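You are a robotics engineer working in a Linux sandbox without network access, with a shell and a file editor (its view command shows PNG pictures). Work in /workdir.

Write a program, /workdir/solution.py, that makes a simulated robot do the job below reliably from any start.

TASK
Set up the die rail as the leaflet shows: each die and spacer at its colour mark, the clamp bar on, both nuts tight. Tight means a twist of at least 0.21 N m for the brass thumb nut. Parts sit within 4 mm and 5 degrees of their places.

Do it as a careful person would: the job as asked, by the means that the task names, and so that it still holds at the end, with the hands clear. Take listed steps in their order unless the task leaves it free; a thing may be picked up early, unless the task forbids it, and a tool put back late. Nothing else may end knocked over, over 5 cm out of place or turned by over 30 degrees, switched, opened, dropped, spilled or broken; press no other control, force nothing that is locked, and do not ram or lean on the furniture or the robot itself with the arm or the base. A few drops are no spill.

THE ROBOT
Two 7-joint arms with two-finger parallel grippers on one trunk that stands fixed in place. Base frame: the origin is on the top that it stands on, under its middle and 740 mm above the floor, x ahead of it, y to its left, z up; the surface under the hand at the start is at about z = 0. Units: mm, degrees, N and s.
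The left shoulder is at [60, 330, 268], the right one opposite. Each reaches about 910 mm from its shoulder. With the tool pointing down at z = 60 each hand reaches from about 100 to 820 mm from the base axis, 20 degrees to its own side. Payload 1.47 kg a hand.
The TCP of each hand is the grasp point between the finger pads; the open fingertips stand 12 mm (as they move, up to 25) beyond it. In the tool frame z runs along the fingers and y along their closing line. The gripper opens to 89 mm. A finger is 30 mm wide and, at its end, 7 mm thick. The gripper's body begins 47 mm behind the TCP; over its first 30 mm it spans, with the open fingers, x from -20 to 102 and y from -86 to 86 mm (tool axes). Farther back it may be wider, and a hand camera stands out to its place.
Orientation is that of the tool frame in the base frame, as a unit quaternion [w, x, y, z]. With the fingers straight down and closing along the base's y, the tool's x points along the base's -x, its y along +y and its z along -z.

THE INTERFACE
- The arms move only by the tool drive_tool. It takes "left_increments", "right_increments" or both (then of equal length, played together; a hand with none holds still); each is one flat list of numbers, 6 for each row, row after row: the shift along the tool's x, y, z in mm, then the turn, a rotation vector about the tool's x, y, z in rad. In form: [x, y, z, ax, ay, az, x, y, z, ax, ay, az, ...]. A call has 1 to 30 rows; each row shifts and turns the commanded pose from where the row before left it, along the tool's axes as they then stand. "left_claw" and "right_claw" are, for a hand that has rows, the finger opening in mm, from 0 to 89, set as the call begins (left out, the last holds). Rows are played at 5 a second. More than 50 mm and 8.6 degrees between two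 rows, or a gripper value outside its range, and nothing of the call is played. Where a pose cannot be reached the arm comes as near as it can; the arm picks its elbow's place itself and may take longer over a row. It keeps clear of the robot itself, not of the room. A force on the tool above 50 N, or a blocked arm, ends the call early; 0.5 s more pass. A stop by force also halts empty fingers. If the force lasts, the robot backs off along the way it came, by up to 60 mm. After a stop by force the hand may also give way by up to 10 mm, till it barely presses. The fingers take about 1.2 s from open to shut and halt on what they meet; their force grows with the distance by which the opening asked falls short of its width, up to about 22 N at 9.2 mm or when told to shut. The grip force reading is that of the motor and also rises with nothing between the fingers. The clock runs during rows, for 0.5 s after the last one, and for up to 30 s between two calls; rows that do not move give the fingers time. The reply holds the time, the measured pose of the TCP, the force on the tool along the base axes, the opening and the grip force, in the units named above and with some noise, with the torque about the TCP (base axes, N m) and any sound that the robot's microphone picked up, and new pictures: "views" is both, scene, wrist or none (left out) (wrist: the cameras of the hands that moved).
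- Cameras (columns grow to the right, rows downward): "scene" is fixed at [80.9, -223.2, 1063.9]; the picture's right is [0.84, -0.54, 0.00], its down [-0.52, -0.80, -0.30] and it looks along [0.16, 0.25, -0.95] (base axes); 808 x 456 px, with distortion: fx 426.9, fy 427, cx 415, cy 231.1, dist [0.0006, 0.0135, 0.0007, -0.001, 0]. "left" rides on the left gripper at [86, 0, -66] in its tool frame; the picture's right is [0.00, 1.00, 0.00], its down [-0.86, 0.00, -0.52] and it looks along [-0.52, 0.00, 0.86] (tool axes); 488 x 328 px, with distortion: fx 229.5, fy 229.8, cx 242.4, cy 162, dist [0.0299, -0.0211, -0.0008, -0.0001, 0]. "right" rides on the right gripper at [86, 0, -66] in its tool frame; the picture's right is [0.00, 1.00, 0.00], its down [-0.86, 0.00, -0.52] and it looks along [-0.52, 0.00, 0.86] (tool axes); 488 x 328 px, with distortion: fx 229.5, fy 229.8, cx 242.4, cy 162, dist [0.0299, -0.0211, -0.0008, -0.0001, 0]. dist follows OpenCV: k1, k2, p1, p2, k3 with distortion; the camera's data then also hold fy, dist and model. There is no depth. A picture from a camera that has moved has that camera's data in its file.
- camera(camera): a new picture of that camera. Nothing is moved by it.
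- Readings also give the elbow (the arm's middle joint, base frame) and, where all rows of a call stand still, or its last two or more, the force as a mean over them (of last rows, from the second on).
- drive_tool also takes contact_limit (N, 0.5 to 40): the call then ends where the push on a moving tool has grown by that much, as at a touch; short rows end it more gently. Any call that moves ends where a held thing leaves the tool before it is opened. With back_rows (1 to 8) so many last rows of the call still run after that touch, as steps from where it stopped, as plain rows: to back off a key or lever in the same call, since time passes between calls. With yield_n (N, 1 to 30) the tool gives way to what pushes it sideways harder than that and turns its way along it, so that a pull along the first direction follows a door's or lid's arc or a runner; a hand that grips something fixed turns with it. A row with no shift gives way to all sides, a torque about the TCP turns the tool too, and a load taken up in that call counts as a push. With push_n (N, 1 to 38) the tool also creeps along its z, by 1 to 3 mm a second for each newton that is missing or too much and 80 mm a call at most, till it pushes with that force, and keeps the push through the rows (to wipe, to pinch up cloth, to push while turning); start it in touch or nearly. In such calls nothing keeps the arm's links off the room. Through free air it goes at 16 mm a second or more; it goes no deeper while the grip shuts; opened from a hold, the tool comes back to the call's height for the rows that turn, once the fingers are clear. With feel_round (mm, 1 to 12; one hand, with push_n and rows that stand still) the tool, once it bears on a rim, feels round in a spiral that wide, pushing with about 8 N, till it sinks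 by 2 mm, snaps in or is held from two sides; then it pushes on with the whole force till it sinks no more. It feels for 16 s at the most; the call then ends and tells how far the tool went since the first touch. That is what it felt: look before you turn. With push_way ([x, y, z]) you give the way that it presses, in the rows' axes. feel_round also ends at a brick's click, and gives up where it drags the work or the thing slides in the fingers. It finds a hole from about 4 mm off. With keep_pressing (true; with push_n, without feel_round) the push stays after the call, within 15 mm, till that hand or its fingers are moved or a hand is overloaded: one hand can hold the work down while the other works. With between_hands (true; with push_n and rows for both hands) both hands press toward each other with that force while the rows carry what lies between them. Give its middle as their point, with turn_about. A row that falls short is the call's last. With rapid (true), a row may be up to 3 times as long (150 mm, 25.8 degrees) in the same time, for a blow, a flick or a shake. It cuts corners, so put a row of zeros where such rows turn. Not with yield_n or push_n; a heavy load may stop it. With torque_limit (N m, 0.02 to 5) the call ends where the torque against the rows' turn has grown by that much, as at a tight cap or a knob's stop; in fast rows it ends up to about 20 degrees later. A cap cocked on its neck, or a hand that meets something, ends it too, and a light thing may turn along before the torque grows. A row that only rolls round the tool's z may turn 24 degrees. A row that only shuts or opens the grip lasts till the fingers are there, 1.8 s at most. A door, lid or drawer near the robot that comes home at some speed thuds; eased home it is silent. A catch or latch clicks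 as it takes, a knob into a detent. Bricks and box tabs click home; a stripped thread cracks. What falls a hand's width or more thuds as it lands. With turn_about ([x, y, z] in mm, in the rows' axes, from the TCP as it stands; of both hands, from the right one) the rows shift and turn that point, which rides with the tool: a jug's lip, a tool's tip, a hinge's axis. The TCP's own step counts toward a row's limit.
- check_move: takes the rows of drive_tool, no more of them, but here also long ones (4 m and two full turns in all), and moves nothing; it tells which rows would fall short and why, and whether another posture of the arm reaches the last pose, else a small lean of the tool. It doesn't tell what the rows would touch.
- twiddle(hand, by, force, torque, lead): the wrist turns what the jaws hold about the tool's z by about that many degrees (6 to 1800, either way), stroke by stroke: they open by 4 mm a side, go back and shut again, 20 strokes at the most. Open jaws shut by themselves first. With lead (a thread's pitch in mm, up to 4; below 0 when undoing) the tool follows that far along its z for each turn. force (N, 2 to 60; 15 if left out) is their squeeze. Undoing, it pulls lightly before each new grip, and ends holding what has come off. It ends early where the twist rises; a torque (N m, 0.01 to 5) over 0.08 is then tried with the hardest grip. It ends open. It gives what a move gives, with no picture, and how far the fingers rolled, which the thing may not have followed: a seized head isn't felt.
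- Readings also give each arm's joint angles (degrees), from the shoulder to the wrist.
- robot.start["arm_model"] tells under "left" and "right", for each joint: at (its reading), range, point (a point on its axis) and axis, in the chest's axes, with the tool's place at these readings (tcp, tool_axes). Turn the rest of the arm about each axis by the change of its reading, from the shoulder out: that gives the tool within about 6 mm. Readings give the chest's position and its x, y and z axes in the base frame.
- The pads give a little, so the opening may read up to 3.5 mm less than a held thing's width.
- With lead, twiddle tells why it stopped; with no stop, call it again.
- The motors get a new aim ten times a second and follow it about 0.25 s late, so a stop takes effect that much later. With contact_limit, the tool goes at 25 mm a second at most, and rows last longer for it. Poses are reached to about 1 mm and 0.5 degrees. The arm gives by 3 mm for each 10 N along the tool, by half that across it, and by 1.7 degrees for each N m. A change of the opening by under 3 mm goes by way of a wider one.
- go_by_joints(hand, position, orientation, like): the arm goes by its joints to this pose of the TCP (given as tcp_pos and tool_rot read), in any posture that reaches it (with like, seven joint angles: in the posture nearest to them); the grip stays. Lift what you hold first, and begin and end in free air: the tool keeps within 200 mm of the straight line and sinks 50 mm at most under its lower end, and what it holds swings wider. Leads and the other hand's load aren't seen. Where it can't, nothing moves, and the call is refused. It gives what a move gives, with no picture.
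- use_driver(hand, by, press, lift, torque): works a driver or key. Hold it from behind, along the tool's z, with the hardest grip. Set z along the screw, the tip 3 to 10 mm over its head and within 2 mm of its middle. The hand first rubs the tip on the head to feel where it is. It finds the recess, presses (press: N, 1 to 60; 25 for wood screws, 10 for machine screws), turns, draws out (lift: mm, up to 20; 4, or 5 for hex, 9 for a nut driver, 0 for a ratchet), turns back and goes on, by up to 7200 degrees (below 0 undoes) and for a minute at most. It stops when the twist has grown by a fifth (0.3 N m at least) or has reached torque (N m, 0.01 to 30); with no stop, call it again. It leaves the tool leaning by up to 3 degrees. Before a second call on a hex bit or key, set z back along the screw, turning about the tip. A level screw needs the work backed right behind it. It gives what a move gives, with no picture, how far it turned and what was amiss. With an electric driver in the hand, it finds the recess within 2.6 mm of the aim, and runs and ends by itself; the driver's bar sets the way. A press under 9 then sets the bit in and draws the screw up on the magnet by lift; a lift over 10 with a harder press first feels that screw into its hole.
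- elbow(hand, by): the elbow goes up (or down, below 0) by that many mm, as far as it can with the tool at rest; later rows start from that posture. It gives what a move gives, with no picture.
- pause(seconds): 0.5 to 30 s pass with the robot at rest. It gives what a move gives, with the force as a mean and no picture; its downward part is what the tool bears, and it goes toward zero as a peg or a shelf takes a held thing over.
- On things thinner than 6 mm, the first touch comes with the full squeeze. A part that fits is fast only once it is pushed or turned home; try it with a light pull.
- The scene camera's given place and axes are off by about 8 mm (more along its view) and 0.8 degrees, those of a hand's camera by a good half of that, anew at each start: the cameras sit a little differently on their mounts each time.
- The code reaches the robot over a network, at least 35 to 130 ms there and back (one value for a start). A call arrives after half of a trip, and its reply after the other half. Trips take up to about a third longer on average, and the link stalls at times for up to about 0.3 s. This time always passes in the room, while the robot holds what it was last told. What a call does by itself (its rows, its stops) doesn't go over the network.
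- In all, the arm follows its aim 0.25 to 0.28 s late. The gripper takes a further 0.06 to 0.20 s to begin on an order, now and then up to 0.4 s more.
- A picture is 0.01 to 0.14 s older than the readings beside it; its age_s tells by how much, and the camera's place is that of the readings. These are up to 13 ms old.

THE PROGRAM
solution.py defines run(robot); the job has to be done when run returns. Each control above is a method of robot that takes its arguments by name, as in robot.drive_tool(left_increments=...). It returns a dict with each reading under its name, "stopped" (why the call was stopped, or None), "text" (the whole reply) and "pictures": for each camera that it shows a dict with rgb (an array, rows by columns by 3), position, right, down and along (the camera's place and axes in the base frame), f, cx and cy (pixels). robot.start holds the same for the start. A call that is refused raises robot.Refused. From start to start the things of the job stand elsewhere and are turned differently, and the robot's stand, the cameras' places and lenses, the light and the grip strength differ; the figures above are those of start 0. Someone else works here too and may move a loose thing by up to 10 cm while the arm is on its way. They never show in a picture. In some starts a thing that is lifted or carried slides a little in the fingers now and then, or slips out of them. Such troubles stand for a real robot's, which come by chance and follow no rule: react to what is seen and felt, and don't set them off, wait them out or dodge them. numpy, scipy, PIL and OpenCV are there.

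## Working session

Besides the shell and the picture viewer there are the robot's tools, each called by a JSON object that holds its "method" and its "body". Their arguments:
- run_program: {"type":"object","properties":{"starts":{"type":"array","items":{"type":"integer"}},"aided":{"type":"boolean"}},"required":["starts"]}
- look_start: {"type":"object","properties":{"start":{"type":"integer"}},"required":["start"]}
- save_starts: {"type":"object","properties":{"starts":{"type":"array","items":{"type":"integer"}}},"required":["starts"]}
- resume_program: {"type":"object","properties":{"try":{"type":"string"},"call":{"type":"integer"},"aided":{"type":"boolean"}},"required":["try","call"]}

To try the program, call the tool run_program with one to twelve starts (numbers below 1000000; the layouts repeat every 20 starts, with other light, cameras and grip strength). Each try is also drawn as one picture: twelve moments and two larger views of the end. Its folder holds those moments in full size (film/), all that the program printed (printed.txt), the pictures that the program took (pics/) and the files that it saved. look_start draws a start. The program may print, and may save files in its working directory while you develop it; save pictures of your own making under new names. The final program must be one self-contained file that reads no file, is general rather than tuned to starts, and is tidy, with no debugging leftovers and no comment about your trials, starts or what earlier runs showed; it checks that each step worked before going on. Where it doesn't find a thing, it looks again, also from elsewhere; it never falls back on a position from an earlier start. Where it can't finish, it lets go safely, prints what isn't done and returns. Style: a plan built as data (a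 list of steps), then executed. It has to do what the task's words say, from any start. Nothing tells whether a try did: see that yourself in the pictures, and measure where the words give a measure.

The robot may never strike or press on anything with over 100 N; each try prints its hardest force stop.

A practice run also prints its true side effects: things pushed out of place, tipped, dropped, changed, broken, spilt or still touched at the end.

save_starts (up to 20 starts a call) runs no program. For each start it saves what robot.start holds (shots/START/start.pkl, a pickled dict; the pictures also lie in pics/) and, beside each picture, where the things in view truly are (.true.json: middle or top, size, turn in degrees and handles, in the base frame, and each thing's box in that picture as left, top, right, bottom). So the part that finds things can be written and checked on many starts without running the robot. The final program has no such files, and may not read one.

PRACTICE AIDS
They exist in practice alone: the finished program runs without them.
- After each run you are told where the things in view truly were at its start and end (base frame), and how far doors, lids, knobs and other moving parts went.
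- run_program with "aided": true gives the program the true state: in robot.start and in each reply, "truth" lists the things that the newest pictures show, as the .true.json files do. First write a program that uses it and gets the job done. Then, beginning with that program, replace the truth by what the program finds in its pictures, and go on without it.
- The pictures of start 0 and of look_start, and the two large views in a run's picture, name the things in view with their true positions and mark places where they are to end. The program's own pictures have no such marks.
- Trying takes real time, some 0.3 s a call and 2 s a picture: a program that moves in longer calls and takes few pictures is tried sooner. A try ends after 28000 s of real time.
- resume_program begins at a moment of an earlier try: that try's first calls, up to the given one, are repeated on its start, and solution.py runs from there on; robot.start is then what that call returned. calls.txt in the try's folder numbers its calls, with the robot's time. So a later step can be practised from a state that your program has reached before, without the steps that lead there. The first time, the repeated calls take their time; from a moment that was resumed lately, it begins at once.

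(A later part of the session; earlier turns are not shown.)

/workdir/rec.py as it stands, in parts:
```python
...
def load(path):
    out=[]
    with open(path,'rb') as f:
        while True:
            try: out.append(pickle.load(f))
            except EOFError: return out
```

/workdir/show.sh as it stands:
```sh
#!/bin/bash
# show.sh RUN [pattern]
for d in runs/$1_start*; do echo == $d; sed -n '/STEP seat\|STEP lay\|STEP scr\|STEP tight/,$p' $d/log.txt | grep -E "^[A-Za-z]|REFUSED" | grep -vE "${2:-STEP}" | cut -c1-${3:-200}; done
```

{"method": "run_program", "body": {"starts": [1,2,4,5,6,7], "aided": true}}

```text
start 1: the program ran to its end; ended at 1186 s after 453 calls; force stops 0; side effects: none; picture: runs/026_start1/film.png
truly, at the start (base frame, mm): green-marked die middle [294.0, 284.0, 24.0], turned -168.0 degrees; gap spacer middle [341.0, 450.0, 20.0], turned -7.0 degrees; purple-marked die middle [405.0, 466.0, 26.0], turned -42.0 degrees; white-marked die middle [481.0, 226.0, 26.0], turned -44.0 degrees; yellow-marked die middle [220.0, -199.0, 26.0], turned 102.0 degrees; blue-marked die middle [347.0, -265.0, 36.0], turned -90.0 degrees; gap spacer middle [419.0, -365.0, 20.0], turned -7.0 degrees; red-marked die middle [579.0, -243.0, 26.0], turned 65.0 degrees; clamp bar middle [392.0, 80.0, 35.0], turned -82.0 degrees; brass thumb nut middle [473.0, 167.0, 11.0], turned 154.0 degrees; brass thumb nut middle [477.0, 23.0, 17.0], turned -33.0 degrees; die block middle [385.0, -265.0, 10.0], turned -90.0 degrees; leaflet middle [622.0, 42.0, 133.0], turned -91.0 degrees; die block middle [385.0, 346.0, 10.0], turned -90.0 degrees; bar rest middle [435.0, 55.0, 8.0], turned -90.0 degrees
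truly, at the end (base frame, mm): green-marked die middle [325.0, 9.0, 40.0], turned -90.0 degrees; gap spacer middle [325.0, 91.0, 34.0], turned -90.0 degrees; purple-marked die middle [325.0, -91.0, 40.0], turned -90.0 degrees; white-marked die middle [325.0, 119.0, 40.0], turned -90.0 degrees; yellow-marked die middle [325.0, -54.0, 40.0], turned 90.0 degrees; blue-marked die middle [325.0, 161.0, 40.0], turned -90.0 degrees; gap spacer middle [325.0, -24.0, 34.0], turned 90.0 degrees; red-marked die middle [325.0, 51.0, 40.0], turned 90.0 degrees; clamp bar middle [300.0, 41.0, 54.0], turned -90.0 degrees; brass thumb nut middle [299.0, 227.0, 50.0], turned 141.0 degrees; brass thumb nut middle [299.0, -147.0, 50.0], turned -61.0 degrees; die block middle [385.0, 346.0, 10.0], turned -90.0 degrees
5 seat (4,) trouble: go_by_joints was refused: it found no way there; nothing moved
5 seat (4,) trouble: go_by_joints was refused: it found no way there; nothing moved
done 1663

start 2: the program ran to its end; ended at 1175 s after 394 calls; force stops 0; side effects: none; picture: runs/026_start2/film.png
truly, at the start (base frame, mm): green-marked die middle [335.0, 514.0, 26.0], turned -12.0 degrees; gap spacer middle [407.0, 486.0, 20.0], turned -121.0 degrees; purple-marked die middle [372.0, 384.0, 36.0], turned -90.0 degrees; white-marked die middle [547.0, 452.0, 26.0], turned 88.0 degrees; yellow-marked die middle [161.0, -196.0, 26.0], turned -168.0 degrees; blue-marked die middle [389.0, -330.0, 26.0], turned -58.0 degrees; gap spacer middle [415.0, -220.0, 30.0], turned -88.0 degrees; red-marked die middle [592.0, -222.0, 26.0], turned 149.0 degrees; clamp bar middle [419.0, 114.0, 36.0], turned -93.0 degrees; brass thumb nut middle [478.0, 147.0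, 17.0], turned -93.0 degrees; brass thumb nut middle [489.0, 64.0, 17.0], turned 37.0 degrees; die block middle [378.0, -222.0, 10.0], turned -88.0 degrees; die block middle [334.0, 384.0, 10.0], turned -90.0 degrees; leaflet middle [623.0, 57.0, 133.0], turned -91.0 degrees; bar rest middle [448.0, 113.0, 8.0], turned -93.0 degrees
truly, at the end (base frame, mm): green-marked die middle [325.0, 59.0, 40.0], turned -90.0 degrees; gap spacer middle [325.0, 141.0, 34.0], turned 90.0 degrees; purple-marked die middle [325.0, -41.0, 40.0], turned -90.0 degrees; white-marked die middle [325.0, 169.0, 40.0], turned 90.0 degrees; yellow-marked die middle [325.0, -4.0, 40.0], turned -90.0 degrees; blue-marked die middle [325.0, 211.0, 40.0], turned 90.0 degrees; gap spacer middle [325.0, 26.0, 34.0], turned -90.0 degrees; red-marked die middle [325.0, 101.0, 40.0], turned -90.0 degrees; clamp bar middle [299.0, 91.0, 54.0], turned -90.0 degrees; brass thumb nut middle [299.0, 277.0, 50.0], turned -100.0 degrees; brass thumb nut middle [299.0, -97.0, 50.0], turned -41.0 degrees; die block middle [334.0, 384.0, 10.0], turned -90.0 degrees
3 seat (2,) trouble: the fingers did not close on the spacer as expected
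done 1553

start 4: the program ran to its end; ended at 759 s after 375 calls; force stops 0; side effects: dr yellow is still touched; picture: runs/026_start4/film.png
truly, at the start (base frame, mm): green-marked die middle [153.0, 168.0, 26.0], turned 138.0 degrees; gap spacer middle [331.0, 302.0, 20.0], turned -115.0 degrees; purple-marked die middle [374.0, 126.0, 25.0], turned 4.0 degrees; white-marked die middle [545.0, 251.0, 13.0], turned -3.0 degrees; yellow-marked die middle [163.0, -260.0, 26.0], turned -35.0 degrees; blue-marked die middle [258.0, -345.0, 26.0], turned 0.0 degrees; gap spacer middle [469.0, -330.0, 19.0], turned -157.0 degrees; red-marked die middle [520.0, -347.0, 18.0], turned 172.0 degrees; clamp bar middle [410.0, -110.0, 36.0], turned -90.0 degrees; brass thumb nut middle [497.0, 13.0, 11.0], turned 89.0 degrees; brass thumb nut middle [487.0, -165.0, 17.0], turned 150.0 degrees; die block middle [386.0, 184.0, 10.0], turned -86.0 degrees; bar rest middle [439.0, -110.0, 8.0], turned -90.0 degrees; leaflet middle [633.0, -107.0, 133.0], turned -91.0 degrees; die block middle [380.0, -432.0, 10.0], turned -93.0 degrees
truly, at the end (base frame, mm): green-marked die middle [325.0, -141.0, 40.0], turned 90.0 degrees; purple-marked die middle [374.0, 126.0, 25.0], turned 4.0 degrees; yellow-marked die middle [163.0, -260.0, 98.0], turned -35.0 degrees; clamp bar middle [410.0, -110.0, 36.0], turned -90.0 degrees; brass thumb nut middle [497.0, 13.0, 11.0], turned 89.0 degrees; brass thumb nut middle [487.0, -165.0, 17.0], turned 150.0 degrees; die block middle [380.0, -432.0, 10.0], turned -93.0 degrees; bar rest middle [439.0, -110.0, 8.0], turned -90.0 degrees
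2 seat (1,) trouble: the white die slipped out of the fingers
7 seat (6,) trouble: the left hand fell short of its goal
7 seat (6,) trouble: the left hand fell short of its goal
7 seat (6,) trouble: the left hand fell short of its goal
7 seat (6,) trouble: the left hand fell short of its goal
7 seat (6,) trouble: the left hand fell short of its goal
7 seat (6,) trouble: the left hand fell short of its goal
7 seat (6,) trouble: the left hand fell short of its goal
7 seat (6,) trouble: the left hand fell short of its goal
GAVE UP

start 5: the program ran to its end; ended at 670 s after 375 calls; force stops 0; side effects: dr yellow is still touched; picture: runs/026_start5/film.png
truly, at the start (base frame, mm): green-marked die middle [175.0, 247.0, 26.0], turned 83.0 degrees; gap spacer middle [279.0, 381.0, 20.0], turned 117.0 degrees; purple-marked die middle [395.0, 346.0, 24.0], turned -18.0 degrees; white-marked die middle [586.0, 308.0, 26.0], turned 50.0 degrees; yellow-marked die middle [136.0, -213.0, 26.0], turned -103.0 degrees; blue-marked die middle [342.0, -342.0, 36.0], turned -90.0 degrees; gap spacer middle [413.0, -408.0, 19.0], turned -160.0 degrees; red-marked die middle [563.0, -276.0, 26.0], turned -71.0 degrees; clamp bar middle [426.0, -38.0, 36.0], turned -91.0 degrees; brass thumb nut middle [494.0, 87.0, 11.0], turned 16.0 degrees; brass thumb nut middle [477.0, -118.0, 11.0], turned -94.0 degrees; die block middle [379.0, 283.0, 10.0], turned -91.0 degrees; die block middle [379.0, -342.0, 10.0], turned -90.0 degrees; leaflet middle [629.0, -3.0, 133.0], turned -90.0 degrees; bar rest middle [455.0, -38.0, 8.0], turned -91.0 degrees
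truly, at the end (base frame, mm): green-marked die middle [325.0, -41.0, 40.0], turned 90.0 degrees; gap spacer middle [325.0, 42.0, 34.0], turned 90.0 degrees; purple-marked die middle [395.0, 346.0, 24.0], turned -18.0 degrees; white-marked die middle [325.0, 69.0, 40.0], turned 90.0 degrees; yellow-marked die middle [137.0, -212.0, 79.0], turned -102.0 degrees; blue-marked die middle [325.0, 111.0, 40.0], turned -90.0 degrees; gap spacer middle [325.0, -73.0, 34.0], turned -90.0 degrees; red-marked die middle [325.0, 2.0, 40.0], turned -90.0 degrees; clamp bar middle [426.0, -38.0, 36.0], turned -91.0 degrees; brass thumb nut middle [494.0, 87.0, 11.0], turned 16.0 degrees; brass thumb nut middle [477.0, -118.0, 11.0], turned -94.0 degrees; die block middle [379.0, -342.0, 10.0], turned -89.0 degrees; bar rest middle [455.0, -38.0, 8.0], turned -91.0 degrees
7 seat (6,) trouble: the left hand fell short of its goal
7 seat (6,) trouble: the left hand fell short of its goal
7 seat (6,) trouble: the left hand fell short of its goal
7 seat (6,) trouble: the left hand fell short of its goal
7 seat (6,) trouble: the left hand fell short of its goal
7 seat (6,) trouble: the left hand fell short of its goal
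7 seat (6,) trouble: the left hand fell short of its goal
7 seat (6,) trouble: the left hand fell short of its goal
GAVE UP

start 6: the program ran to its end; ended at 511 s after 300 calls; force stops 0; side effects: dr green is still touched; picture: runs/026_start6/film.png
truly, at the start (base frame, mm): green-marked die middle [178.0, 235.0, 26.0], turned -58.0 degrees; gap spacer middle [272.0, 280.0, 20.0], turned -28.0 degrees; purple-marked die middle [335.0, 279.0, 26.0], turned 83.0 degrees; white-marked die middle [423.0, 248.0, 26.0], turned -15.0 degrees; yellow-marked die middle [82.0, -199.0, 26.0], turned 106.0 degrees; blue-marked die middle [288.0, -355.0, 26.0], turned 167.0 degrees; gap spacer middle [413.0, -346.0, 20.0], turned -70.0 degrees; red-marked die middle [459.0, -247.0, 36.0], turned -87.0 degrees; clamp bar middle [356.0, 30.0, 36.0], turned -88.0 degrees; brass thumb nut middle [406.0, -21.0, 17.0], turned 125.0 degrees; brass thumb nut middle [425.0, -75.0, 11.0], turned -161.0 degrees; die block middle [347.0, -254.0, 10.0], turned -87.0 degrees; leaflet middle [580.0, 32.0, 133.0], turned -88.0 degrees; bar rest middle [385.0, 31.0, 8.0], turned -88.0 degrees; die block middle [335.0, 345.0, 10.0], turned -90.0 degrees
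truly, at the end (base frame, mm): green-marked die middle [177.0, 236.0, 78.0], turned -57.0 degrees; gap spacer middle [275.0, 91.0, 34.0], turned 90.0 degrees; purple-marked die middle [335.0, 279.0, 26.0], turned 83.0 degrees; white-marked die middle [275.0, 119.0, 40.0], turned -90.0 degrees; blue-marked die middle [275.0, 161.0, 40.0], turned -90.0 degrees; gap spacer middle [413.0, -346.0, 20.0], turned -70.0 degrees; clamp bar middle [356.0, 30.0, 36.0], turned -88.0 degrees; die block middle [335.0, 345.0, 10.0], turned -90.0 degrees; bar rest middle [385.0, 31.0, 8.0], turned -88.0 degrees; leaflet middle [580.0, 32.0, 133.0], turned -88.0 degrees
5 seat (4,) trouble: the right hand fell short of its goal
5 seat (4,) trouble: the right hand fell short of its goal
5 seat (4,) trouble: the right hand fell short of its goal
5 seat (4,) trouble: the right hand fell short of its goal
5 seat (4,) trouble: the right hand fell short of its goal
5 seat (4,) trouble: the right hand fell short of its goal
5 seat (4,) trouble: the right hand fell short of its goal
5 seat (4,) trouble: the right hand fell short of its goal
GAVE UP

start 7: the program ran to its end; ended at 596 s after 307 calls; force stops 0; side effects: dr green is still touched; picture: runs/026_start7/film.png
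truly, at the start (base frame, mm): green-marked die middle [211.0, 179.0, 26.0], turned -54.0 degrees; gap spacer middle [262.0, 239.0, 15.0], turned -96.0 degrees; purple-marked die middle [331.0, 344.0, 36.0], turned -94.0 degrees; white-marked die middle [451.0, 260.0, 26.0], turned -112.0 degrees; yellow-marked die middle [100.0, -177.0, 26.0], turned -40.0 degrees; blue-marked die middle [300.0, -270.0, 20.0], turned 25.0 degrees; gap spacer middle [464.0, -347.0, 30.0], turned -85.0 degrees; red-marked die middle [416.0, -252.0, 26.0], turned -147.0 degrees; clamp bar middle [419.0, -2.0, 36.0], turned -93.0 degrees; brass thumb nut middle [491.0, 107.0, 11.0], turned -143.0 degrees; brass thumb nut middle [465.0, 45.0, 17.0], turned 64.0 degrees; leaflet middle [629.0, -10.0, 133.0], turned -90.0 degrees; bar rest middle [448.0, -3.0, 8.0], turned -93.0 degrees; die block middle [426.0, -350.0, 10.0], turned -85.0 degrees; die block middle [294.0, 347.0, 10.0], turned -94.0 degrees
truly, at the end (base frame, mm): green-marked die middle [211.0, 179.0, 104.0], turned -54.0 degrees; gap spacer middle [440.0, -520.0, 15.0], turned 120.0 degrees; purple-marked die middle [331.0, 344.0, 36.0], turned -94.0 degrees; white-marked die middle [325.0, 69.0, 40.0], turned -90.0 degrees; yellow-marked die middle [100.0, -177.0, 26.0], turned -40.0 degrees; blue-marked die middle [325.0, 111.0, 40.0], turned -90.0 degrees; gap spacer middle [325.0, 41.0, 34.0], turned -90.0 degrees; red-marked die middle [325.0, 1.0, 40.0], turned -90.0 degrees; clamp bar middle [419.0, -2.0, 36.0], turned -93.0 degrees; brass thumb nut middle [491.0, 107.0, 11.0], turned -143.0 degrees; brass thumb nut middle [465.0, 45.0, 17.0], turned 64.0 degrees; die block middle [294.0, 347.0, 10.0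], turned -94.0 degrees; bar rest middle [448.0, -3.0, 8.0], turned -93.0 degrees
5 seat (4,) trouble: the right hand fell short of its goal
5 seat (4,) trouble: the right hand fell short of its goal
5 seat (4,) trouble: the right hand fell short of its goal
5 seat (4,) trouble: the right hand fell short of its goal
5 seat (4,) trouble: the right hand fell short of its goal
5 seat (4,) trouble: the right hand fell short of its goal
5 seat (4,) trouble: the right hand fell short of its goal
5 seat (4,) trouble: the right hand fell short of its goal
GAVE UP
```

```bash
cd /workdir; for s in 4 5 6 7; do echo == $s; grep -m1 -B10 -A3 "fell short" runs/026_start$s/log.txt | cut -c1-260; done; python3 - <<'E'
import rec
for s in 4,5,6,7:
    c=rec.load('runs/026_start%d/rec.pkl'%s)
    r=c[-1][2]; print(r['text'][:100].split('\n')[0],r['left_joint angles'],r['right_joint angles'],r['text'].split('\n')[-3:])
E
grep -h "twidd" runs/026_start[12]/log.txt | cut -c1-330; grep -A3 -h "twidd" runs/026_start[12]/log.txt | grep MEAS; grep -h MEAS runs/026_start[12]/log.txt | grep -E "nut|bar"
```

```text
== 4
  298 t710 [0.4+2.7] go_by r position=[350.0, -630.0, 320.0] -> [350.1, -629.0, 319.7] F[0.1, 0.3, -0.1] w88.8 g0.0 1.0  
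TAKE yellow die at [ 162.7 -260.2   26.4] yaw -35.0 lean 0.0 | err [-0.3 -0.2  0.4] dyaw -0.0 tilt 0 left c5.8 w30 open[46 46] lean 30>30 g[-0.  -9.2 15.1] goal [ 140. -160.    0.]
  359 t739 [0.6+2.9] go_by l position=[474.1, -27.0, 260.7] -> [474.2, -25.9, 260.4] F[0.0, 0.1, 0.2] w88.8 g0.0 2.0  
  360 t740 [0.0+1.5] go_by l position=[177.4, -239.2, 110.2] -> [177.0, -238.7, 110.0] F[-0.1, 0.3, 0.5] w88.8 g0.1 2.0  
  361 t744 [0.0+2.4] drive l left=[17.1, 0.0, 29.7, 0.0, -0.0, 0.0] contact_limit=6 left_claw=46.0 -> [177.0, -239.6, 76.8] F[-0.6, 0.3, 0.0] w45.7 g0.2   
  362 t744 [0.0+1.7] drive l left=[0.0, 0.0, 0.0, 0.0, 0.0, 0.0] views=wrist -> [177.1, -239.5, 76.8] F[-0.6, -0.1, 0.0] w45.7 g0.0   
  363 t748 [0.8+2.8] drive l left=[0.0, 0.4, 45.3, 0.3, -0.0, 0.6] contact_limit=6 -> [164.6, -258.2, 37.7] F[0.2, -0.1, 0.3] w45.7 g0.1   
  364 t750 [0.0+2.2] drive l left=[0.0, 0.0, 0.0, 0.0, 0.0, 0.0] left_claw=0.0 -> [164.4, -258.2, 37.7] F[-0.1, 0.4, 0.6] w29.7 g26.5   
  365 t752 [0.0+3.1] drive l left=[-7.5, -0.0, -13.0, -0.0, 0.0, 0.0] contact_limit=18 -> [164.5, -257.8, 52.6] F[-0.3, -0.9, -2.9] w29.7 g26.6   
  366 t754 [0.0+2.7] drive l left=[-38.9, -0.0, -67.5, -0.0, 0.0, 0.0] -> [164.1, -257.6, 109.4] F[0.2, -0.6, -2.6] w29.7 g27.2   
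TROUBLE the left hand fell short of its goal ['seat', 'fetch', 'take', 'take', 'move']
  367 t755 [0.0+1.4] drive l left=[-10.1, -0.0, -17.4, 0.0, 0.0, -0.0] contact_limit=25 -> [164.0, -257.8, 109.7] F[0.1, 0.3, -2.4] w29.7 g27.1   
TROUBLE the left hand fell short of its goal ['recover', 'free_hands', 'move']
  368 t755 [0.0+1.2] drive l left=[-10.0, -0.0, -17.2, 0.0, -0.0, 0.0] contact_limit=25 -> [164.0, -257.7, 109.7] F[0.0, -0.4, -3.3] w29.7 g26.6   
== 5
  355 t639 [0.3+2.7] go_by r position=[350.0, -630.0, 320.0] -> [349.8, -629.7, 320.0] F[-0.4, 0.0, 0.4] w88.9 g0.1 1.0  
TAKE yellow die at [ 135.6 -213.4   25.8] yaw 77.7 lean 0.0 | err [-0.4 -0.4 -0.2] dyaw 0.7 tilt 0 left c6.8 w24 open[40 31] lean 15>15 g[-2.9  0.  24.7] goal [ 324.54 -107.46   14.  ]
  361 t649 [3.1+4.2] go_by l position=[451.9, -0.9, 248.6] -> [452.5, -1.9, 248.5] F[-0.7, -0.1, 0.5] w88.9 g0.1 12.0  
  362 t652 [0.0+2.1] go_by l position=[138.9, -198.6, 107.6] -> [139.4, -198.4, 108.3] F[-0.5, 0.1, 0.5] w88.9 g0.1 1.0  
  363 t654 [0.0+1.4] drive l left=[4.0, -0.0, 15.0, -0.0, -0.0, -0.0] contact_limit=6 left_claw=40.0 -> [140.1, -198.4, 92.1] F[0.0, 0.0, -0.4] w39.4 g0.1   
  364 t655 [0.0+1.6] drive l left=[0.0, 0.0, 0.0, 0.0, 0.0, 0.0] views=wrist -> [140.1, -198.5, 92.3] F[-0.3, -0.4, -0.6] w39.4 g0.1   
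  365 t658 [0.6+2.8] drive l left=[-0.0, 0.0, 45.1, 0.0, -0.0, 0.1] contact_limit=6 -> [136.9, -209.6, 48.5] F[-0.3, -0.3, 0.2] w39.4 g0.0   
  366 t660 [0.0+2.1] drive l left=[0.0, 0.0, 0.0, 0.0, 0.0, 0.0] left_claw=0.0 -> [136.9, -210.0, 48.5] F[-0.5, -0.2, -0.5] w24.0 g20.6   
  367 t663 [0.0+2.6] drive l left=[-3.9, 0.0, -14.5, 0.0, 0.0, -0.0] contact_limit=18 -> [137.5, -210.1, 64.6] F[0.1, 0.4, -3.9] w24.0 g21.0   
  368 t664 [0.0+1.8] drive l left=[-20.0, 0.0, -74.6, 0.0, 0.0, -0.0] -> [137.2, -209.2, 101.3] F[-1.0, 0.0, -3.7] w24.0 g20.8   
TROUBLE the left hand fell short of its goal ['seat', 'fetch', 'take', 'take', 'move']
  369 t665 [0.0+1.1] drive l left=[-10.2, -0.2, -38.1, -0.0, -0.0, -0.0] contact_limit=25 -> [137.1, -209.2, 101.1] F[-0.3, -0.1, -3.4] w24.0 g21.2   
TROUBLE the left hand fell short of its goal ['recover', 'free_hands', 'move']
  370 t666 [0.0+1.1] drive l left=[-10.3, -0.2, -38.3, -0.0, -0.0, -0.0] contact_limit=25 -> [137.1, -209.2, 101.2] F[0.2, 0.2, -3.4] w24.0 g20.6   
== 6
  255 t481 [0.0+1.4] go_by r position=[350.0, -630.0, 320.0] -> [347.7, -630.9, 320.3] F[-1.8, -0.7, 0.9] w88.4 g0.1 1.0  
TAKE green die at [178.  234.6  26.4] yaw 123.0 lean 0.0 | err [-0.  -0.4  0.4] dyaw 1.0 tilt 0 right c6.1 w24 open[35 40] lean 15>15 g[ 1.4  0.  30.5] goal [274.75   4.74  14.  ]
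  286 t491 [2.1+3.3] go_by r position=[481.6, -8.9, 258.9] -> [482.2, -8.8, 258.6] F[1.1, 0.8, 0.1] w88.4 g0.0 2.0  
  287 t493 [0.0+1.3] go_by r position=[187.1, 220.6, 113.5] -> [187.2, 220.3, 113.1] F[-0.2, -0.2, 1.0] w88.4 g0.1 0.0  
  288 t494 [0.0+1.3] drive r right=[3.9, -0.0, 14.5, 0.0, 0.0, 0.0] contact_limit=6 right_claw=35.0 -> [187.0, 219.2, 98.9] F[0.3, 0.0, -0.4] w35.1 g0.0   
  289 t495 [0.0+1.8] drive r right=[0.0, 0.0, 0.0, 0.0, 0.0, 0.0] views=wrist -> [187.0, 219.2, 99.0] F[0.4, 0.8, -0.3] w35.1 g0.0   
  290 t499 [0.7+2.5] drive r right=[-0.2, -0.0, 45.2, 0.1, -0.0, 0.3] contact_limit=6 -> [181.0, 228.9, 55.7] F[-1.1, 1.0, 0.3] w35.1 g0.1   
  291 t501 [0.0+2.0] drive r right=[0.0, 0.0, 0.0, 0.0, 0.0, 0.0] right_claw=0.0 -> [181.1, 229.0, 55.9] F[0.7, 1.4, 0.2] w24.0 g27.9   
  292 t503 [0.0+2.8] drive r right=[-3.9, 0.0, -14.5, -0.0, -0.0, -0.0] contact_limit=18 -> [181.9, 229.8, 69.3] F[0.2, -0.2, -4.0] w24.0 g28.0   
  293 t505 [0.0+2.6] drive r right=[-20.1, 0.0, -74.9, -0.0, -0.0, -0.0] -> [180.6, 230.3, 108.3] F[0.2, 0.4, -2.4] w24.0 g27.9   
TROUBLE the right hand fell short of its goal ['seat', 'fetch', 'take', 'take', 'move']
  294 t506 [0.0+1.3] drive r right=[-10.1, -0.1, -37.8, 0.0, 0.0, 0.0] contact_limit=25 -> [180.6, 230.1, 108.0] F[0.3, -0.3, -3.7] w24.0 g27.6   
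TROUBLE the right hand fell short of its goal ['recover', 'free_hands', 'move']
  295 t507 [0.0+1.2] drive r right=[-10.2, 0.1, -38.1, -0.0, -0.0, 0.0] contact_limit=25 -> [180.6, 230.2, 108.0] F[-0.4, -0.2, -2.4] w24.0 g28.3   
== 7
  276 t570 [0.0+2.1] go_by r position=[350.0, -630.0, 320.0] -> [350.8, -629.4, 319.5] F[-0.3, -0.5, -0.6] w88.6 g0.0 1.0  
TAKE green die at [211.  178.8  25.4] yaw 125.1 lean 0.0 | err [ 0.  -0.2 -0.6] dyaw -0.9 tilt 0 right c2.3 w24 open[40 40] lean 0>0 g[-0.  0. 24.] goal [324.83 -45.59  14.  ]
  293 t576 [0.8+2.9] go_by r position=[480.5, -49.6, 255.6] -> [481.0, -50.8, 255.5] F[0.0, -0.6, 0.0] w88.6 g0.1 2.0  
  294 t578 [0.0+1.9] go_by r position=[211.0, 178.8, 108.3] -> [211.2, 178.5, 108.3] F[0.0, -0.7, 0.5] w88.6 g0.1 1.0  
  295 t580 [0.0+1.9] drive r right=[-0.0, -0.0, 15.0, 0.0, 0.0, -0.0] contact_limit=6 right_claw=40.0 -> [211.0, 179.2, 93.7] F[1.0, -0.1, -0.5] w40.0 g0.0   
  296 t581 [0.0+1.6] drive r right=[0.0, 0.0, 0.0, 0.0, 0.0, 0.0] views=wrist -> [211.0, 179.2, 93.8] F[-0.5, -0.4, -0.8] w40.0 g0.1   
  297 t584 [0.6+2.4] drive r right=[-0.3, 0.3, 44.5, -0.0, -0.0, -0.8] contact_limit=6 -> [211.0, 178.7, 49.1] F[0.7, 0.1, -0.8] w40.0 g0.0   
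  298 t587 [0.0+2.0] drive r right=[0.0, 0.0, 0.0, 0.0, 0.0, 0.0] right_claw=0.0 -> [211.0, 178.8, 49.2] F[-0.1, 0.9, 0.2] w24.2 g21.3   
  299 t589 [0.0+2.6] drive r right=[-0.0, 0.0, -15.0, 0.0, -0.0, 0.0] contact_limit=18 -> [211.5, 178.8, 64.5] F[-1.2, 0.7, -2.9] w24.2 g20.9   
  300 t591 [0.0+3.2] drive r right=[-0.0, 0.0, -77.3, 0.0, -0.0, 0.0] -> [211.5, 178.3, 126.5] F[0.7, 0.8, -3.2] w24.2 g20.6   
TROUBLE the right hand fell short of its goal ['seat', 'fetch', 'take', 'take', 'move']
  301 t591 [0.0+1.2] drive r right=[-0.0, -0.0, -15.0, 0.0, 0.0, 0.0] contact_limit=25 -> [211.6, 178.4, 127.7] F[-0.2, 0.0, -3.1] w24.2 g20.8   
TROUBLE the right hand fell short of its goal ['recover', 'free_hands', 'move']
  302 t592 [0.0+1.4] drive r right=[-0.0, -0.0, -15.0, 0.0, 0.0, 0.0] contact_limit=25 -> [211.6, 178.4, 127.7] F[0.6, 0.7, -2.3] w24.2 g21.2   
t: 759.3 [72.5, 23.3, 3.0, 113.3, 45.0, 31.5, 92.7] [-46.6, -12.3, 0.6, 114.9, 0.2, 77.2, 3.7] ["left joints allow a turn about the tool's z of: [20.0, -90.0]", 'chest position: [0.0, 0.0, 268.1]', 'chest axes: [[1.0, 0.0, 0.0], [0.0, 1.0, 0.0], [0.0, 0.0, 1.0]]']
t: 669.8 [80.2, 16.3, 0.7, 123.5, 12.1, 26.8, 148.4] [-47.3, -11.9, 1.2, 114.4, 0.2, 77.8, 3.7] ["left joints allow a turn about the tool's z of: [0.0, 0.0]", 'chest position: [0.1, 0.1, 268.0]', 'chest axes: [[1.0, 0.0, 0.0], [0.0, 1.0, 0.0], [0.0, 0.0, 1.0]]']
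t: 511.1 [-46.0, -11.8, -0.1, 114.3, 0.1, 77.7, 3.9] [74.5, 21.7, 0.6, 112.7, 18.3, 36.8, 118.5] ["right joints allow a turn about the tool's z of: [60.0, -160.0]", 'chest position: [0.0, -0.0, 268.0]', 'chest axes: [[1.0, 0.0, 0.0], [0.0, 1.0, 0.0], [0.0, 0.0, 1.0]]']
t: 596.1 [-46.6, -12.1, 0.5, 114.7, 0.3, 77.3, 3.9] [72.8, 18.0, 0.7, 111.1, -0.3, 51.1, -52.3] ["right joints allow a turn about the tool's z of: [260.0, -130.0]", 'chest position: [0.1, -0.0, 268.1]', 'chest axes: [[1.0, 0.0, 0.0], [0.0, 1.0, 0.0], [0.0, 0.0, 1.0]]']
  414 t877 [0.0+68.6] twidd r by=1800 lead=1.25 torque=0.28 -> [300.2, 227.0, 76.5] F[-0.1, -0.6, -1.2] w45.1 g0.0   t: 877.2
  415 t906 [0.0+28.9] twidd r by=360 lead=1.25 torque=0.28 -> [300.0, 226.9, 76.3] F[-1.1, 1.0, -1.0] w44.9 g0.0   t: 906.3
  416 t935 [0.0+29.8] twidd r by=360 lead=1.25 torque=0.28 -> [299.0, 226.2, 75.5] F[-0.8, 0.3, -0.4] w45.4 g0.1   t: 935.1
  417 t973 [0.0+47.9] twidd r by=360 lead=1.25 torque=0.28 -> [299.9, 225.7, 74.2] F[0.2, -0.1, -0.1] w44.3 g0.0  the twist at the wrist rose to the torque asked for t: 973.0
  436 t1081 [0.0+62.1] twidd l by=1800 lead=1.25 torque=0.28 -> [299.6, -147.4, 76.0] F[0.3, 0.2, 0.1] w42.0 g0.0   t: 1081.2
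  437 t1109 [0.0+26.7] twidd l by=360 lead=1.25 torque=0.28 -> [300.0, -148.0, 75.1] F[-0.5, -0.1, -0.1] w42.0 g0.1   t: 1109.2
  438 t1138 [0.0+36.0] twidd l by=360 lead=1.25 torque=0.28 -> [299.3, -146.6, 73.7] F[-0.7, 0.3, 0.7] w42.0 g0.0   t: 1137.8
  439 t1174 [0.0+47.9] twidd l by=360 lead=1.25 torque=0.28 -> [299.3, -147.2, 73.7] F[-0.1, 0.5, 0.9] w42.0 g0.2  the twist at the wrist rose to the torque asked for t: 1174.2
  361 t853 [0.0+63.7] twidd r by=1800 lead=1.25 torque=0.28 -> [299.3, 276.9, 75.2] F[0.3, -0.4, 0.0] w45.1 g0.1   t: 852.6
  362 t891 [0.0+37.0] twidd r by=360 lead=1.25 torque=0.28 -> [299.4, 276.7, 73.1] F[1.3, 0.0, 1.0] w44.8 g0.1   t: 890.7
  363 t920 [0.0+35.3] twidd r by=360 lead=1.25 torque=0.28 -> [299.3, 276.4, 70.9] F[0.6, 0.4, -1.0] w44.8 g0.0   t: 920.3
  364 t949 [0.0+39.9] twidd r by=360 lead=1.25 torque=0.28 -> [299.0, 277.2, 70.3] F[0.0, -0.6, 0.3] w45.3 g0.1  the twist at the wrist rose to the torque asked for t: 949.2
  383 t1058 [0.0+59.8] twidd l by=1800 lead=1.25 torque=0.28 -> [299.6, -96.8, 77.1] F[-0.4, 0.4, 0.0] w42.7 g0.1   t: 1057.5
  384 t1086 [0.0+28.0] twidd l by=360 lead=1.25 torque=0.28 -> [299.6, -96.7, 76.5] F[-0.5, 0.6, 1.0] w42.7 g0.0   t: 1085.5
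  385 t1114 [0.0+29.1] twidd l by=360 lead=1.25 torque=0.28 -> [300.4, -97.9, 75.5] F[-0.6, 0.3, -0.2] w42.7 g0.0   t: 1113.7
  386 t1142 [0.0+30.4] twidd l by=360 lead=1.25 torque=0.28 -> [299.5, -96.7, 73.7] F[0.5, 0.2, -0.1] w42.7 g0.0   t: 1141.9
  387 t1164 [0.0+26.6] twidd l by=120 lead=1.25 torque=0.23 -> [299.0, -97.3, 73.1] F[0.2, 0.5, -1.1] w42.7 g0.1  the twist at the wrist rose to the torque asked for t: 1164.1
MEASURE was 32.0 now 31.4 clamp bar at [299.6  39.9  52.9] yaw -90.0 lean 0.0 | err [-0.4 -1.1 -1.1] dyaw -0.0 tilt 0
MEASURE was 42.0 now 39.1 thumb nut at [299.7 226.9  50.1] yaw 150.0 lean 0.0 | err [ 0.7 -0.1  0.1] dyaw 9.0 tilt 0
MEASURE was 42.0 now 39.3 thumb nut at [ 299.6 -147.1   50.4] yaw 120.0 lean 0.0 | err [ 0.6 -0.1  0.4] dyaw 1.0 tilt 0
MEASURE was 32.0 now 33.3 clamp bar at [299.7  90.1  54.8] yaw -90.1 lean 0.0 | err [ 0.7 -0.9  0.8] dyaw -0.1 tilt 0
MEASURE was 42.0 now 38.6 thumb nut at [299.9 277.1  49.6] yaw 149.9 lean 0.0 | err [ 0.9  0.1 -0.4] dyaw 69.9 tilt 0
MEASURE was 42.0 now 39.1 thumb nut at [299.5 -96.9  50.2] yaw 59.9 lean 0.0 | err [0.5 0.1 0.2] dyaw -79.1 tilt 0
```

```bash
cd /workdir; ./show.sh 026 'STEP|SEATED|^held|MEASURE|DOWN -?[01]\.|TAKE.*lean 0>0' 210 | awk '!s[$0]++' | head -120; grep -h "^held" runs/026*/log.txt | sed 's/.*err \[//; s/\].*//' | python3 -c "
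import sys,numpy as np
a=np.array([[float(x) for x in l.split()] for l in sys.stdin]); a=a[abs(a).max(1)<20]; print(len(a),a.std(0),abs(a).max(0))"
```

```text
== runs/026_start1
weak spacer at [324.7  91.8  34. ] yaw -90.0 lean 0.0 | err [-0.3  0.8  0. ] dyaw -0.0 tilt 0 area 0.78 vote 0.28
TAKE green die at [294.5 284.6  24.9] yaw 12.0 lean 33.7 | err [0.5 0.6 0.9] dyaw -0.0 tilt 34 right c6.2 w35 open[42 51] lean 18>15 g[-0.  -6.  13.1] goal [130. 150.   0.]
   REFUSED go_by_joints right position=[256.9, 198.7, 186.3] it found no way there; nothing moved [ 70.  16.   1. 105.  -6.  54. -80.]
   REFUSED go_by_joints right position=[261.4, 220.9, 170.6] it found no way there; nothing moved [ 68.  20.   3. 103.  -2.  50. -71.]
TROUBLE go_by_joints was refused: it found no way there; nothing moved ['seat', 'fetch', 'put_on_table', 'carry', 'hover', 'travel', 'swing', 'swing', 'swing', 'swing', 'call']
   REFUSED go_by_joints right position=[130.0, 143.9, 126.5] it found no way there; nothing moved [ 81.   1.  -0. 141.   8.  19. -16.]
   REFUSED go_by_joints right position=[188.8, 199.1, 146.0] it found no way there; nothing moved [ 73.  12.   2. 121.   4.  34. -41.]
   REFUSED go_by_joints right position=[224.9, 218.4, 154.8] it found no way there; nothing moved [ 69.  17.   4. 112.   2.  41. -53.]
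   REFUSED go_by_joints right position=[244.4, 225.7, 159.0] it found no way there; nothing moved [ 67.  19.   4. 107.   1.  44. -60.]
TROUBLE go_by_joints was refused: it found no way there; nothing moved ['recover', 'free_hands', 'put_on_table', 'carry', 'hover', 'travel', 'swing', 'swing', 'swing', 'swing', 'call']
IDENT [ 470. -510.   26.] green die -> ['green die at [ 470.6 -510.    25.7] yaw -29.8 lean 0.0 | err [-0.4  0.  -0.3] dyaw 0.2 tilt 0']
weak yellow die at [324.7 -53.4  40. ] yaw -90.0 lean 0.0 | err [-0.3  0.6  0. ] dyaw -0.0 tilt 0 area 0.40 vote 0.23
weak purple die at [324.7 -91.   40. ] yaw 90.0 lean 0.0 | err [-0.3  0.   0. ] dyaw -0.0 tilt 0 area 0.37 vote 0.28
SLID rot [-0.   -0.   -0.22] shift [-0. -0.  0.] clamp bar at [390.3  79.  112.8] yaw -82.2 lean 0.2 | err [-0.7  0.  -0.2] dyaw -0.2 tilt 0
SLID rot [ 0.   -0.   -0.01] shift [-0. -0. -0.] clamp bar at [299.7  40.7 113.4] yaw -90.1 lean 0.3 | err [-0.3 -0.3  0.4] dyaw -0.1 tilt 0
DONE
== runs/026_start2
TROUBLE the fingers did not close on the spacer as expected ['seat', 'fetch', 'take', 'take']
IDENT [482. 456.  22.] spacer -> ['spacer at [482.1 456.   20.6] yaw 61.3 lean 0.0 | err [0.1 0.  0.6] dyaw -0.7 tilt 0']
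weak spacer at [324.9 141.7  34. ] yaw -90.1 lean 0.0 | err [-0.1  0.7  0. ] dyaw -0.1 tilt 0 area 0.64 vote 0.16
TAKE red die at [ 592.2 -222.1   26.2] yaw -30.8 lean 0.0 | err [ 0.2 -0.1  0.2] dyaw 0.2 tilt 0 right c6.7 w24 open[31 40] lean 15>15 g[-2.2  0.  37. ] goal [324.84  97.71  14.  ]
weak green die at [324.8  59.2  40. ] yaw -90.1 lean 0.0 | err [-0.2  0.2  0. ] dyaw -0.1 tilt 0 area 0.30 vote 0.18
TAKE yellow die at [ 161.4 -196.    25.7] yaw 12.1 lean 0.0 | err [ 0.4 -0.  -0.3] dyaw 0.1 tilt 0 left c5.8 w24 open[40 40] lean 14>15 g[-5.3  0.  25.4] goal [324.73  -7.8   14.  ]
weak purple die at [324.7 -41.1  40. ] yaw 89.9 lean 0.0 | err [-0.3 -0.1  0. ] dyaw -0.1 tilt 0 area 0.31 vote 0.32
weak thumb nut at [488.4  64.5  17.4] yaw 110.6 lean 0.0 | err [-0.6  0.5  0.4] dyaw 73.6 tilt 0 area 0.75 vote 0.33
SLID rot [ 0.   -0.    0.05] shift [ 0.  0. -0.] clamp bar at [417.8 113.4 113.3] yaw -92.7 lean 0.0 | err [-0.2  0.4  0.3] dyaw 0.3 tilt 0
SLID rot [0.  0.  0.1] shift [-0. -0.  0.] clamp bar at [299.6  90.1 113.7] yaw -90.5 lean 0.1 | err [-0.4  0.1 -0.3] dyaw -0.5 tilt 0
== runs/026_start4
TAKE white die at [544.9 250.7  12.7] yaw 41.4 lean 89.6 | err [-0.1 -0.3 -0.3] dyaw 44.4 tilt 90 left c9.3 w24 open[40 40] lean 44>45 g[-3.2  0.  32.7] goal [500. 360.   0.]
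weak white die at [544.9 250.7  12.7] yaw 41.4 lean 89.6 | err [-0.1 -0.3 -0.3] dyaw 44.4 tilt 90 area 0.34 vote 0.32
TROUBLE the white die slipped out of the fingers ['seat', 'fetch', 'take', 'take', 'move', 'glide', 'drive', 'call']
IDENT [568. 262.  20.] white die -> ['white die at [561.6 261.6  12.8] yaw 98.2 lean 89.7 | err [-0.4 -0.4 -0.2] dyaw 57.2 tilt 90']
TAKE white die at [561.6 261.6  12.8] yaw 98.2 lean 89.7 | err [-0.4 -0.4 -0.2] dyaw 57.2 tilt 90 left c10.1 w24 open[35 40] lean 44>45 g[-3.2  0.  32.7] goal [500. 360.   0.]
SLID rot [ 0. -5. -0.] shift [-1.51 -0.    0.18] white die at [499.2 361.7 119. ] yaw 120.0 lean 4.7 | err [-0.8  1.7  1. ] dyaw -0.0 tilt 0
DOWN 2.3 in rail [-470.52  174.92    2.26]
IDENT [500. 360.  26.] white die -> ['white die at [501.6 357.7  25.9] yaw 119.3 lean 0.0 | err [-0.4 -0.3 -0.1] dyaw -0.7 tilt 0']
TAKE spacer at [ 468.9 -330.    19.7] yaw 23.5 lean 31.9 | err [-0.1 -0.   0.7] dyaw 0.5 tilt 34 right c4.8 w24 open[31 40] lean 31>0 g[-7.5  0.  24. ] goal [324.68 -63.55  14.  ]
TAKE red die at [ 519.7 -346.5   17.9] yaw 171.7 lean 102.4 | err [-0.3  0.5 -0.1] dyaw -0.3 tilt 103 right c9.3 w50 open[57 61] lean 12>56 g[-0. -5. 21.] goal [ 387.51 -592.79    2.78]
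SLID rot [ 0. -0.  0.] shift [1.87 0.   8.8 ] red die at [ 519.6 -346.3  100.3] yaw 171.7 lean 102.0 | err [-0.4  0.7  1.3] dyaw -0.3 tilt 103
   REFUSED go_by_joints right position=[377.6, -587.1, 124.9] it found no way there; nothing moved [-50.  11.  -2. 172. -21. -59.  -1.]
   REFUSED go_by_joints right position=[474.7, -553.1, 103.6] it found no way there; nothing moved [-29.   5.  -4. 155. -16. -17. -27.]
IDENT [ 400. -600.   24.] red die -> ['red die at [ 399.1 -599.8   25.8] yaw -119.6 lean 34.3 | err [-0.9  0.2  1.8] dyaw 0.4 tilt 34']
TAKE red die at [ 399.1 -599.8   25.8] yaw -119.6 lean 34.3 | err [-0.9  0.2  1.8] dyaw 0.4 tilt 34 right c3.4 w24 open[40 40] lean 34>0 g[ 0.  0. 24.] goal [ 324.66 -102.66   14.  ]
SLID rot [0. 1. 0.] shift [0.19 0.   3.01] red die at [ 398.1 -598.7  114.6] yaw -120.5 lean 34.7 | err [ 0.1 -0.7  0.6] dyaw -0.5 tilt 34
SLID rot [ 0. -0. -0.] shift [-0.   0.  -2.1] green die at [ 324.7 -145.5  120.4] yaw 90.1 lean 0.0 | err [-0.3 -0.5  1.4] dyaw 0.1 tilt 0
weak spacer at [ 324.6 -173.5   34. ] yaw -90.0 lean 0.0 | err [-0.4  0.5  0. ] dyaw -0.0 tilt 0 area 0.34 vote 0.29
TAKE yellow die at [ 162.7 -260.2   26.4] yaw -35.0 lean 0.0 | err [-0.3 -0.2  0.4] dyaw -0.0 tilt 0 left c5.8 w30 open[46 46] lean 30>30 g[-0.  -9.2 15.1] goal [ 140. -160.    0.]
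TROUBLE the left hand fell short of its goal ['seat', 'fetch', 'take', 'take', 'move']
TROUBLE the left hand fell short of its goal ['recover', 'free_hands', 'move']
GAVE UP
== runs/026_start5
SLID rot [ 0. -0. -0.] shift [-0.01  0.    3.  ] white die at [324.1  65.1 114.8] yaw 90.3 lean 0.1 | err [ 0.1 -0.9 -0.2] dyaw 0.3 tilt 0
weak spacer at [324.4  41.2  34. ] yaw -89.9 lean 0.0 | err [-0.6  0.2  0. ] dyaw 0.1 tilt 0 area 0.74 vote 0.20
TAKE green die at [175.2 247.3  25.8] yaw 83.4 lean 0.0 | err [ 0.2  0.3 -0.2] dyaw 0.4 tilt 0 right c8.0 w35 open[51 51] lean 30>30 g[ 0.   9.2 15.1] goal [170.  40.   0.]
IDENT [170.  40.  26.] green die -> ['green die at [169.6  40.9  26.1] yaw 150.0 lean 0.0 | err [-0.4 -0.1  0.1] dyaw 0.0 tilt 0']
TAKE spacer at [ 413.  -407.7   19.2] yaw 20.6 lean 32.7 | err [-0.   0.3  0.2] dyaw 0.6 tilt 34 right c4.0 w24 open[40 35] lean 32>0 g[ 0. -0. 24.] goal [324.51 -77.67  14.  ]
TAKE yellow die at [ 135.6 -213.4   25.8] yaw 77.7 lean 0.0 | err [-0.4 -0.4 -0.2] dyaw 0.7 tilt 0 left c6.8 w24 open[40 31] lean 15>15 g[-2.9  0.  24.7] goal [ 324.54 -107.46   14.  ]
== runs/026_start6
TAKE green die at [178.  234.6  26.4] yaw 123.0 lean 0.0 | err [-0.  -0.4  0.4] dyaw 1.0 tilt 0 right c6.1 w24 open[35 40] lean 15>15 g[ 1.4  0.  30.5] goal [274.75   4.74  14.  ]
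TROUBLE the right hand fell short of its goal ['seat', 'fetch', 'take', 'take', 'move']
TROUBLE the right hand fell short of its goal ['recover', 'free_hands', 'move']
== runs/026_start7
TAKE blue die at [ 300.5 -269.7   19.7] yaw -154.8 lean 93.2 | err [ 0.5  0.3 -0.3] dyaw 0.2 tilt 93 left c10.8 w60 open[71 67] lean 48>45 g[-0.  -4.2 14.7] goal [460. 500.   0.]
IDENT [460. 500.  26.] blue die -> ['blue die at [458.9 501.2  25.9] yaw 29.8 lean 0.0 | err [-0.1 -0.8 -0.1] dyaw -0.2 tilt 0']
IDENT [ 440. -520.   15.] spacer -> ['spacer at [ 440.3 -520.    15.6] yaw -110.0 lean 89.7 | err [0.3 0.  0.6] dyaw -50.0 tilt 90']
87 [0.40818032 0.48368002 0.51931386] [1.6 2.8 1.6]
```

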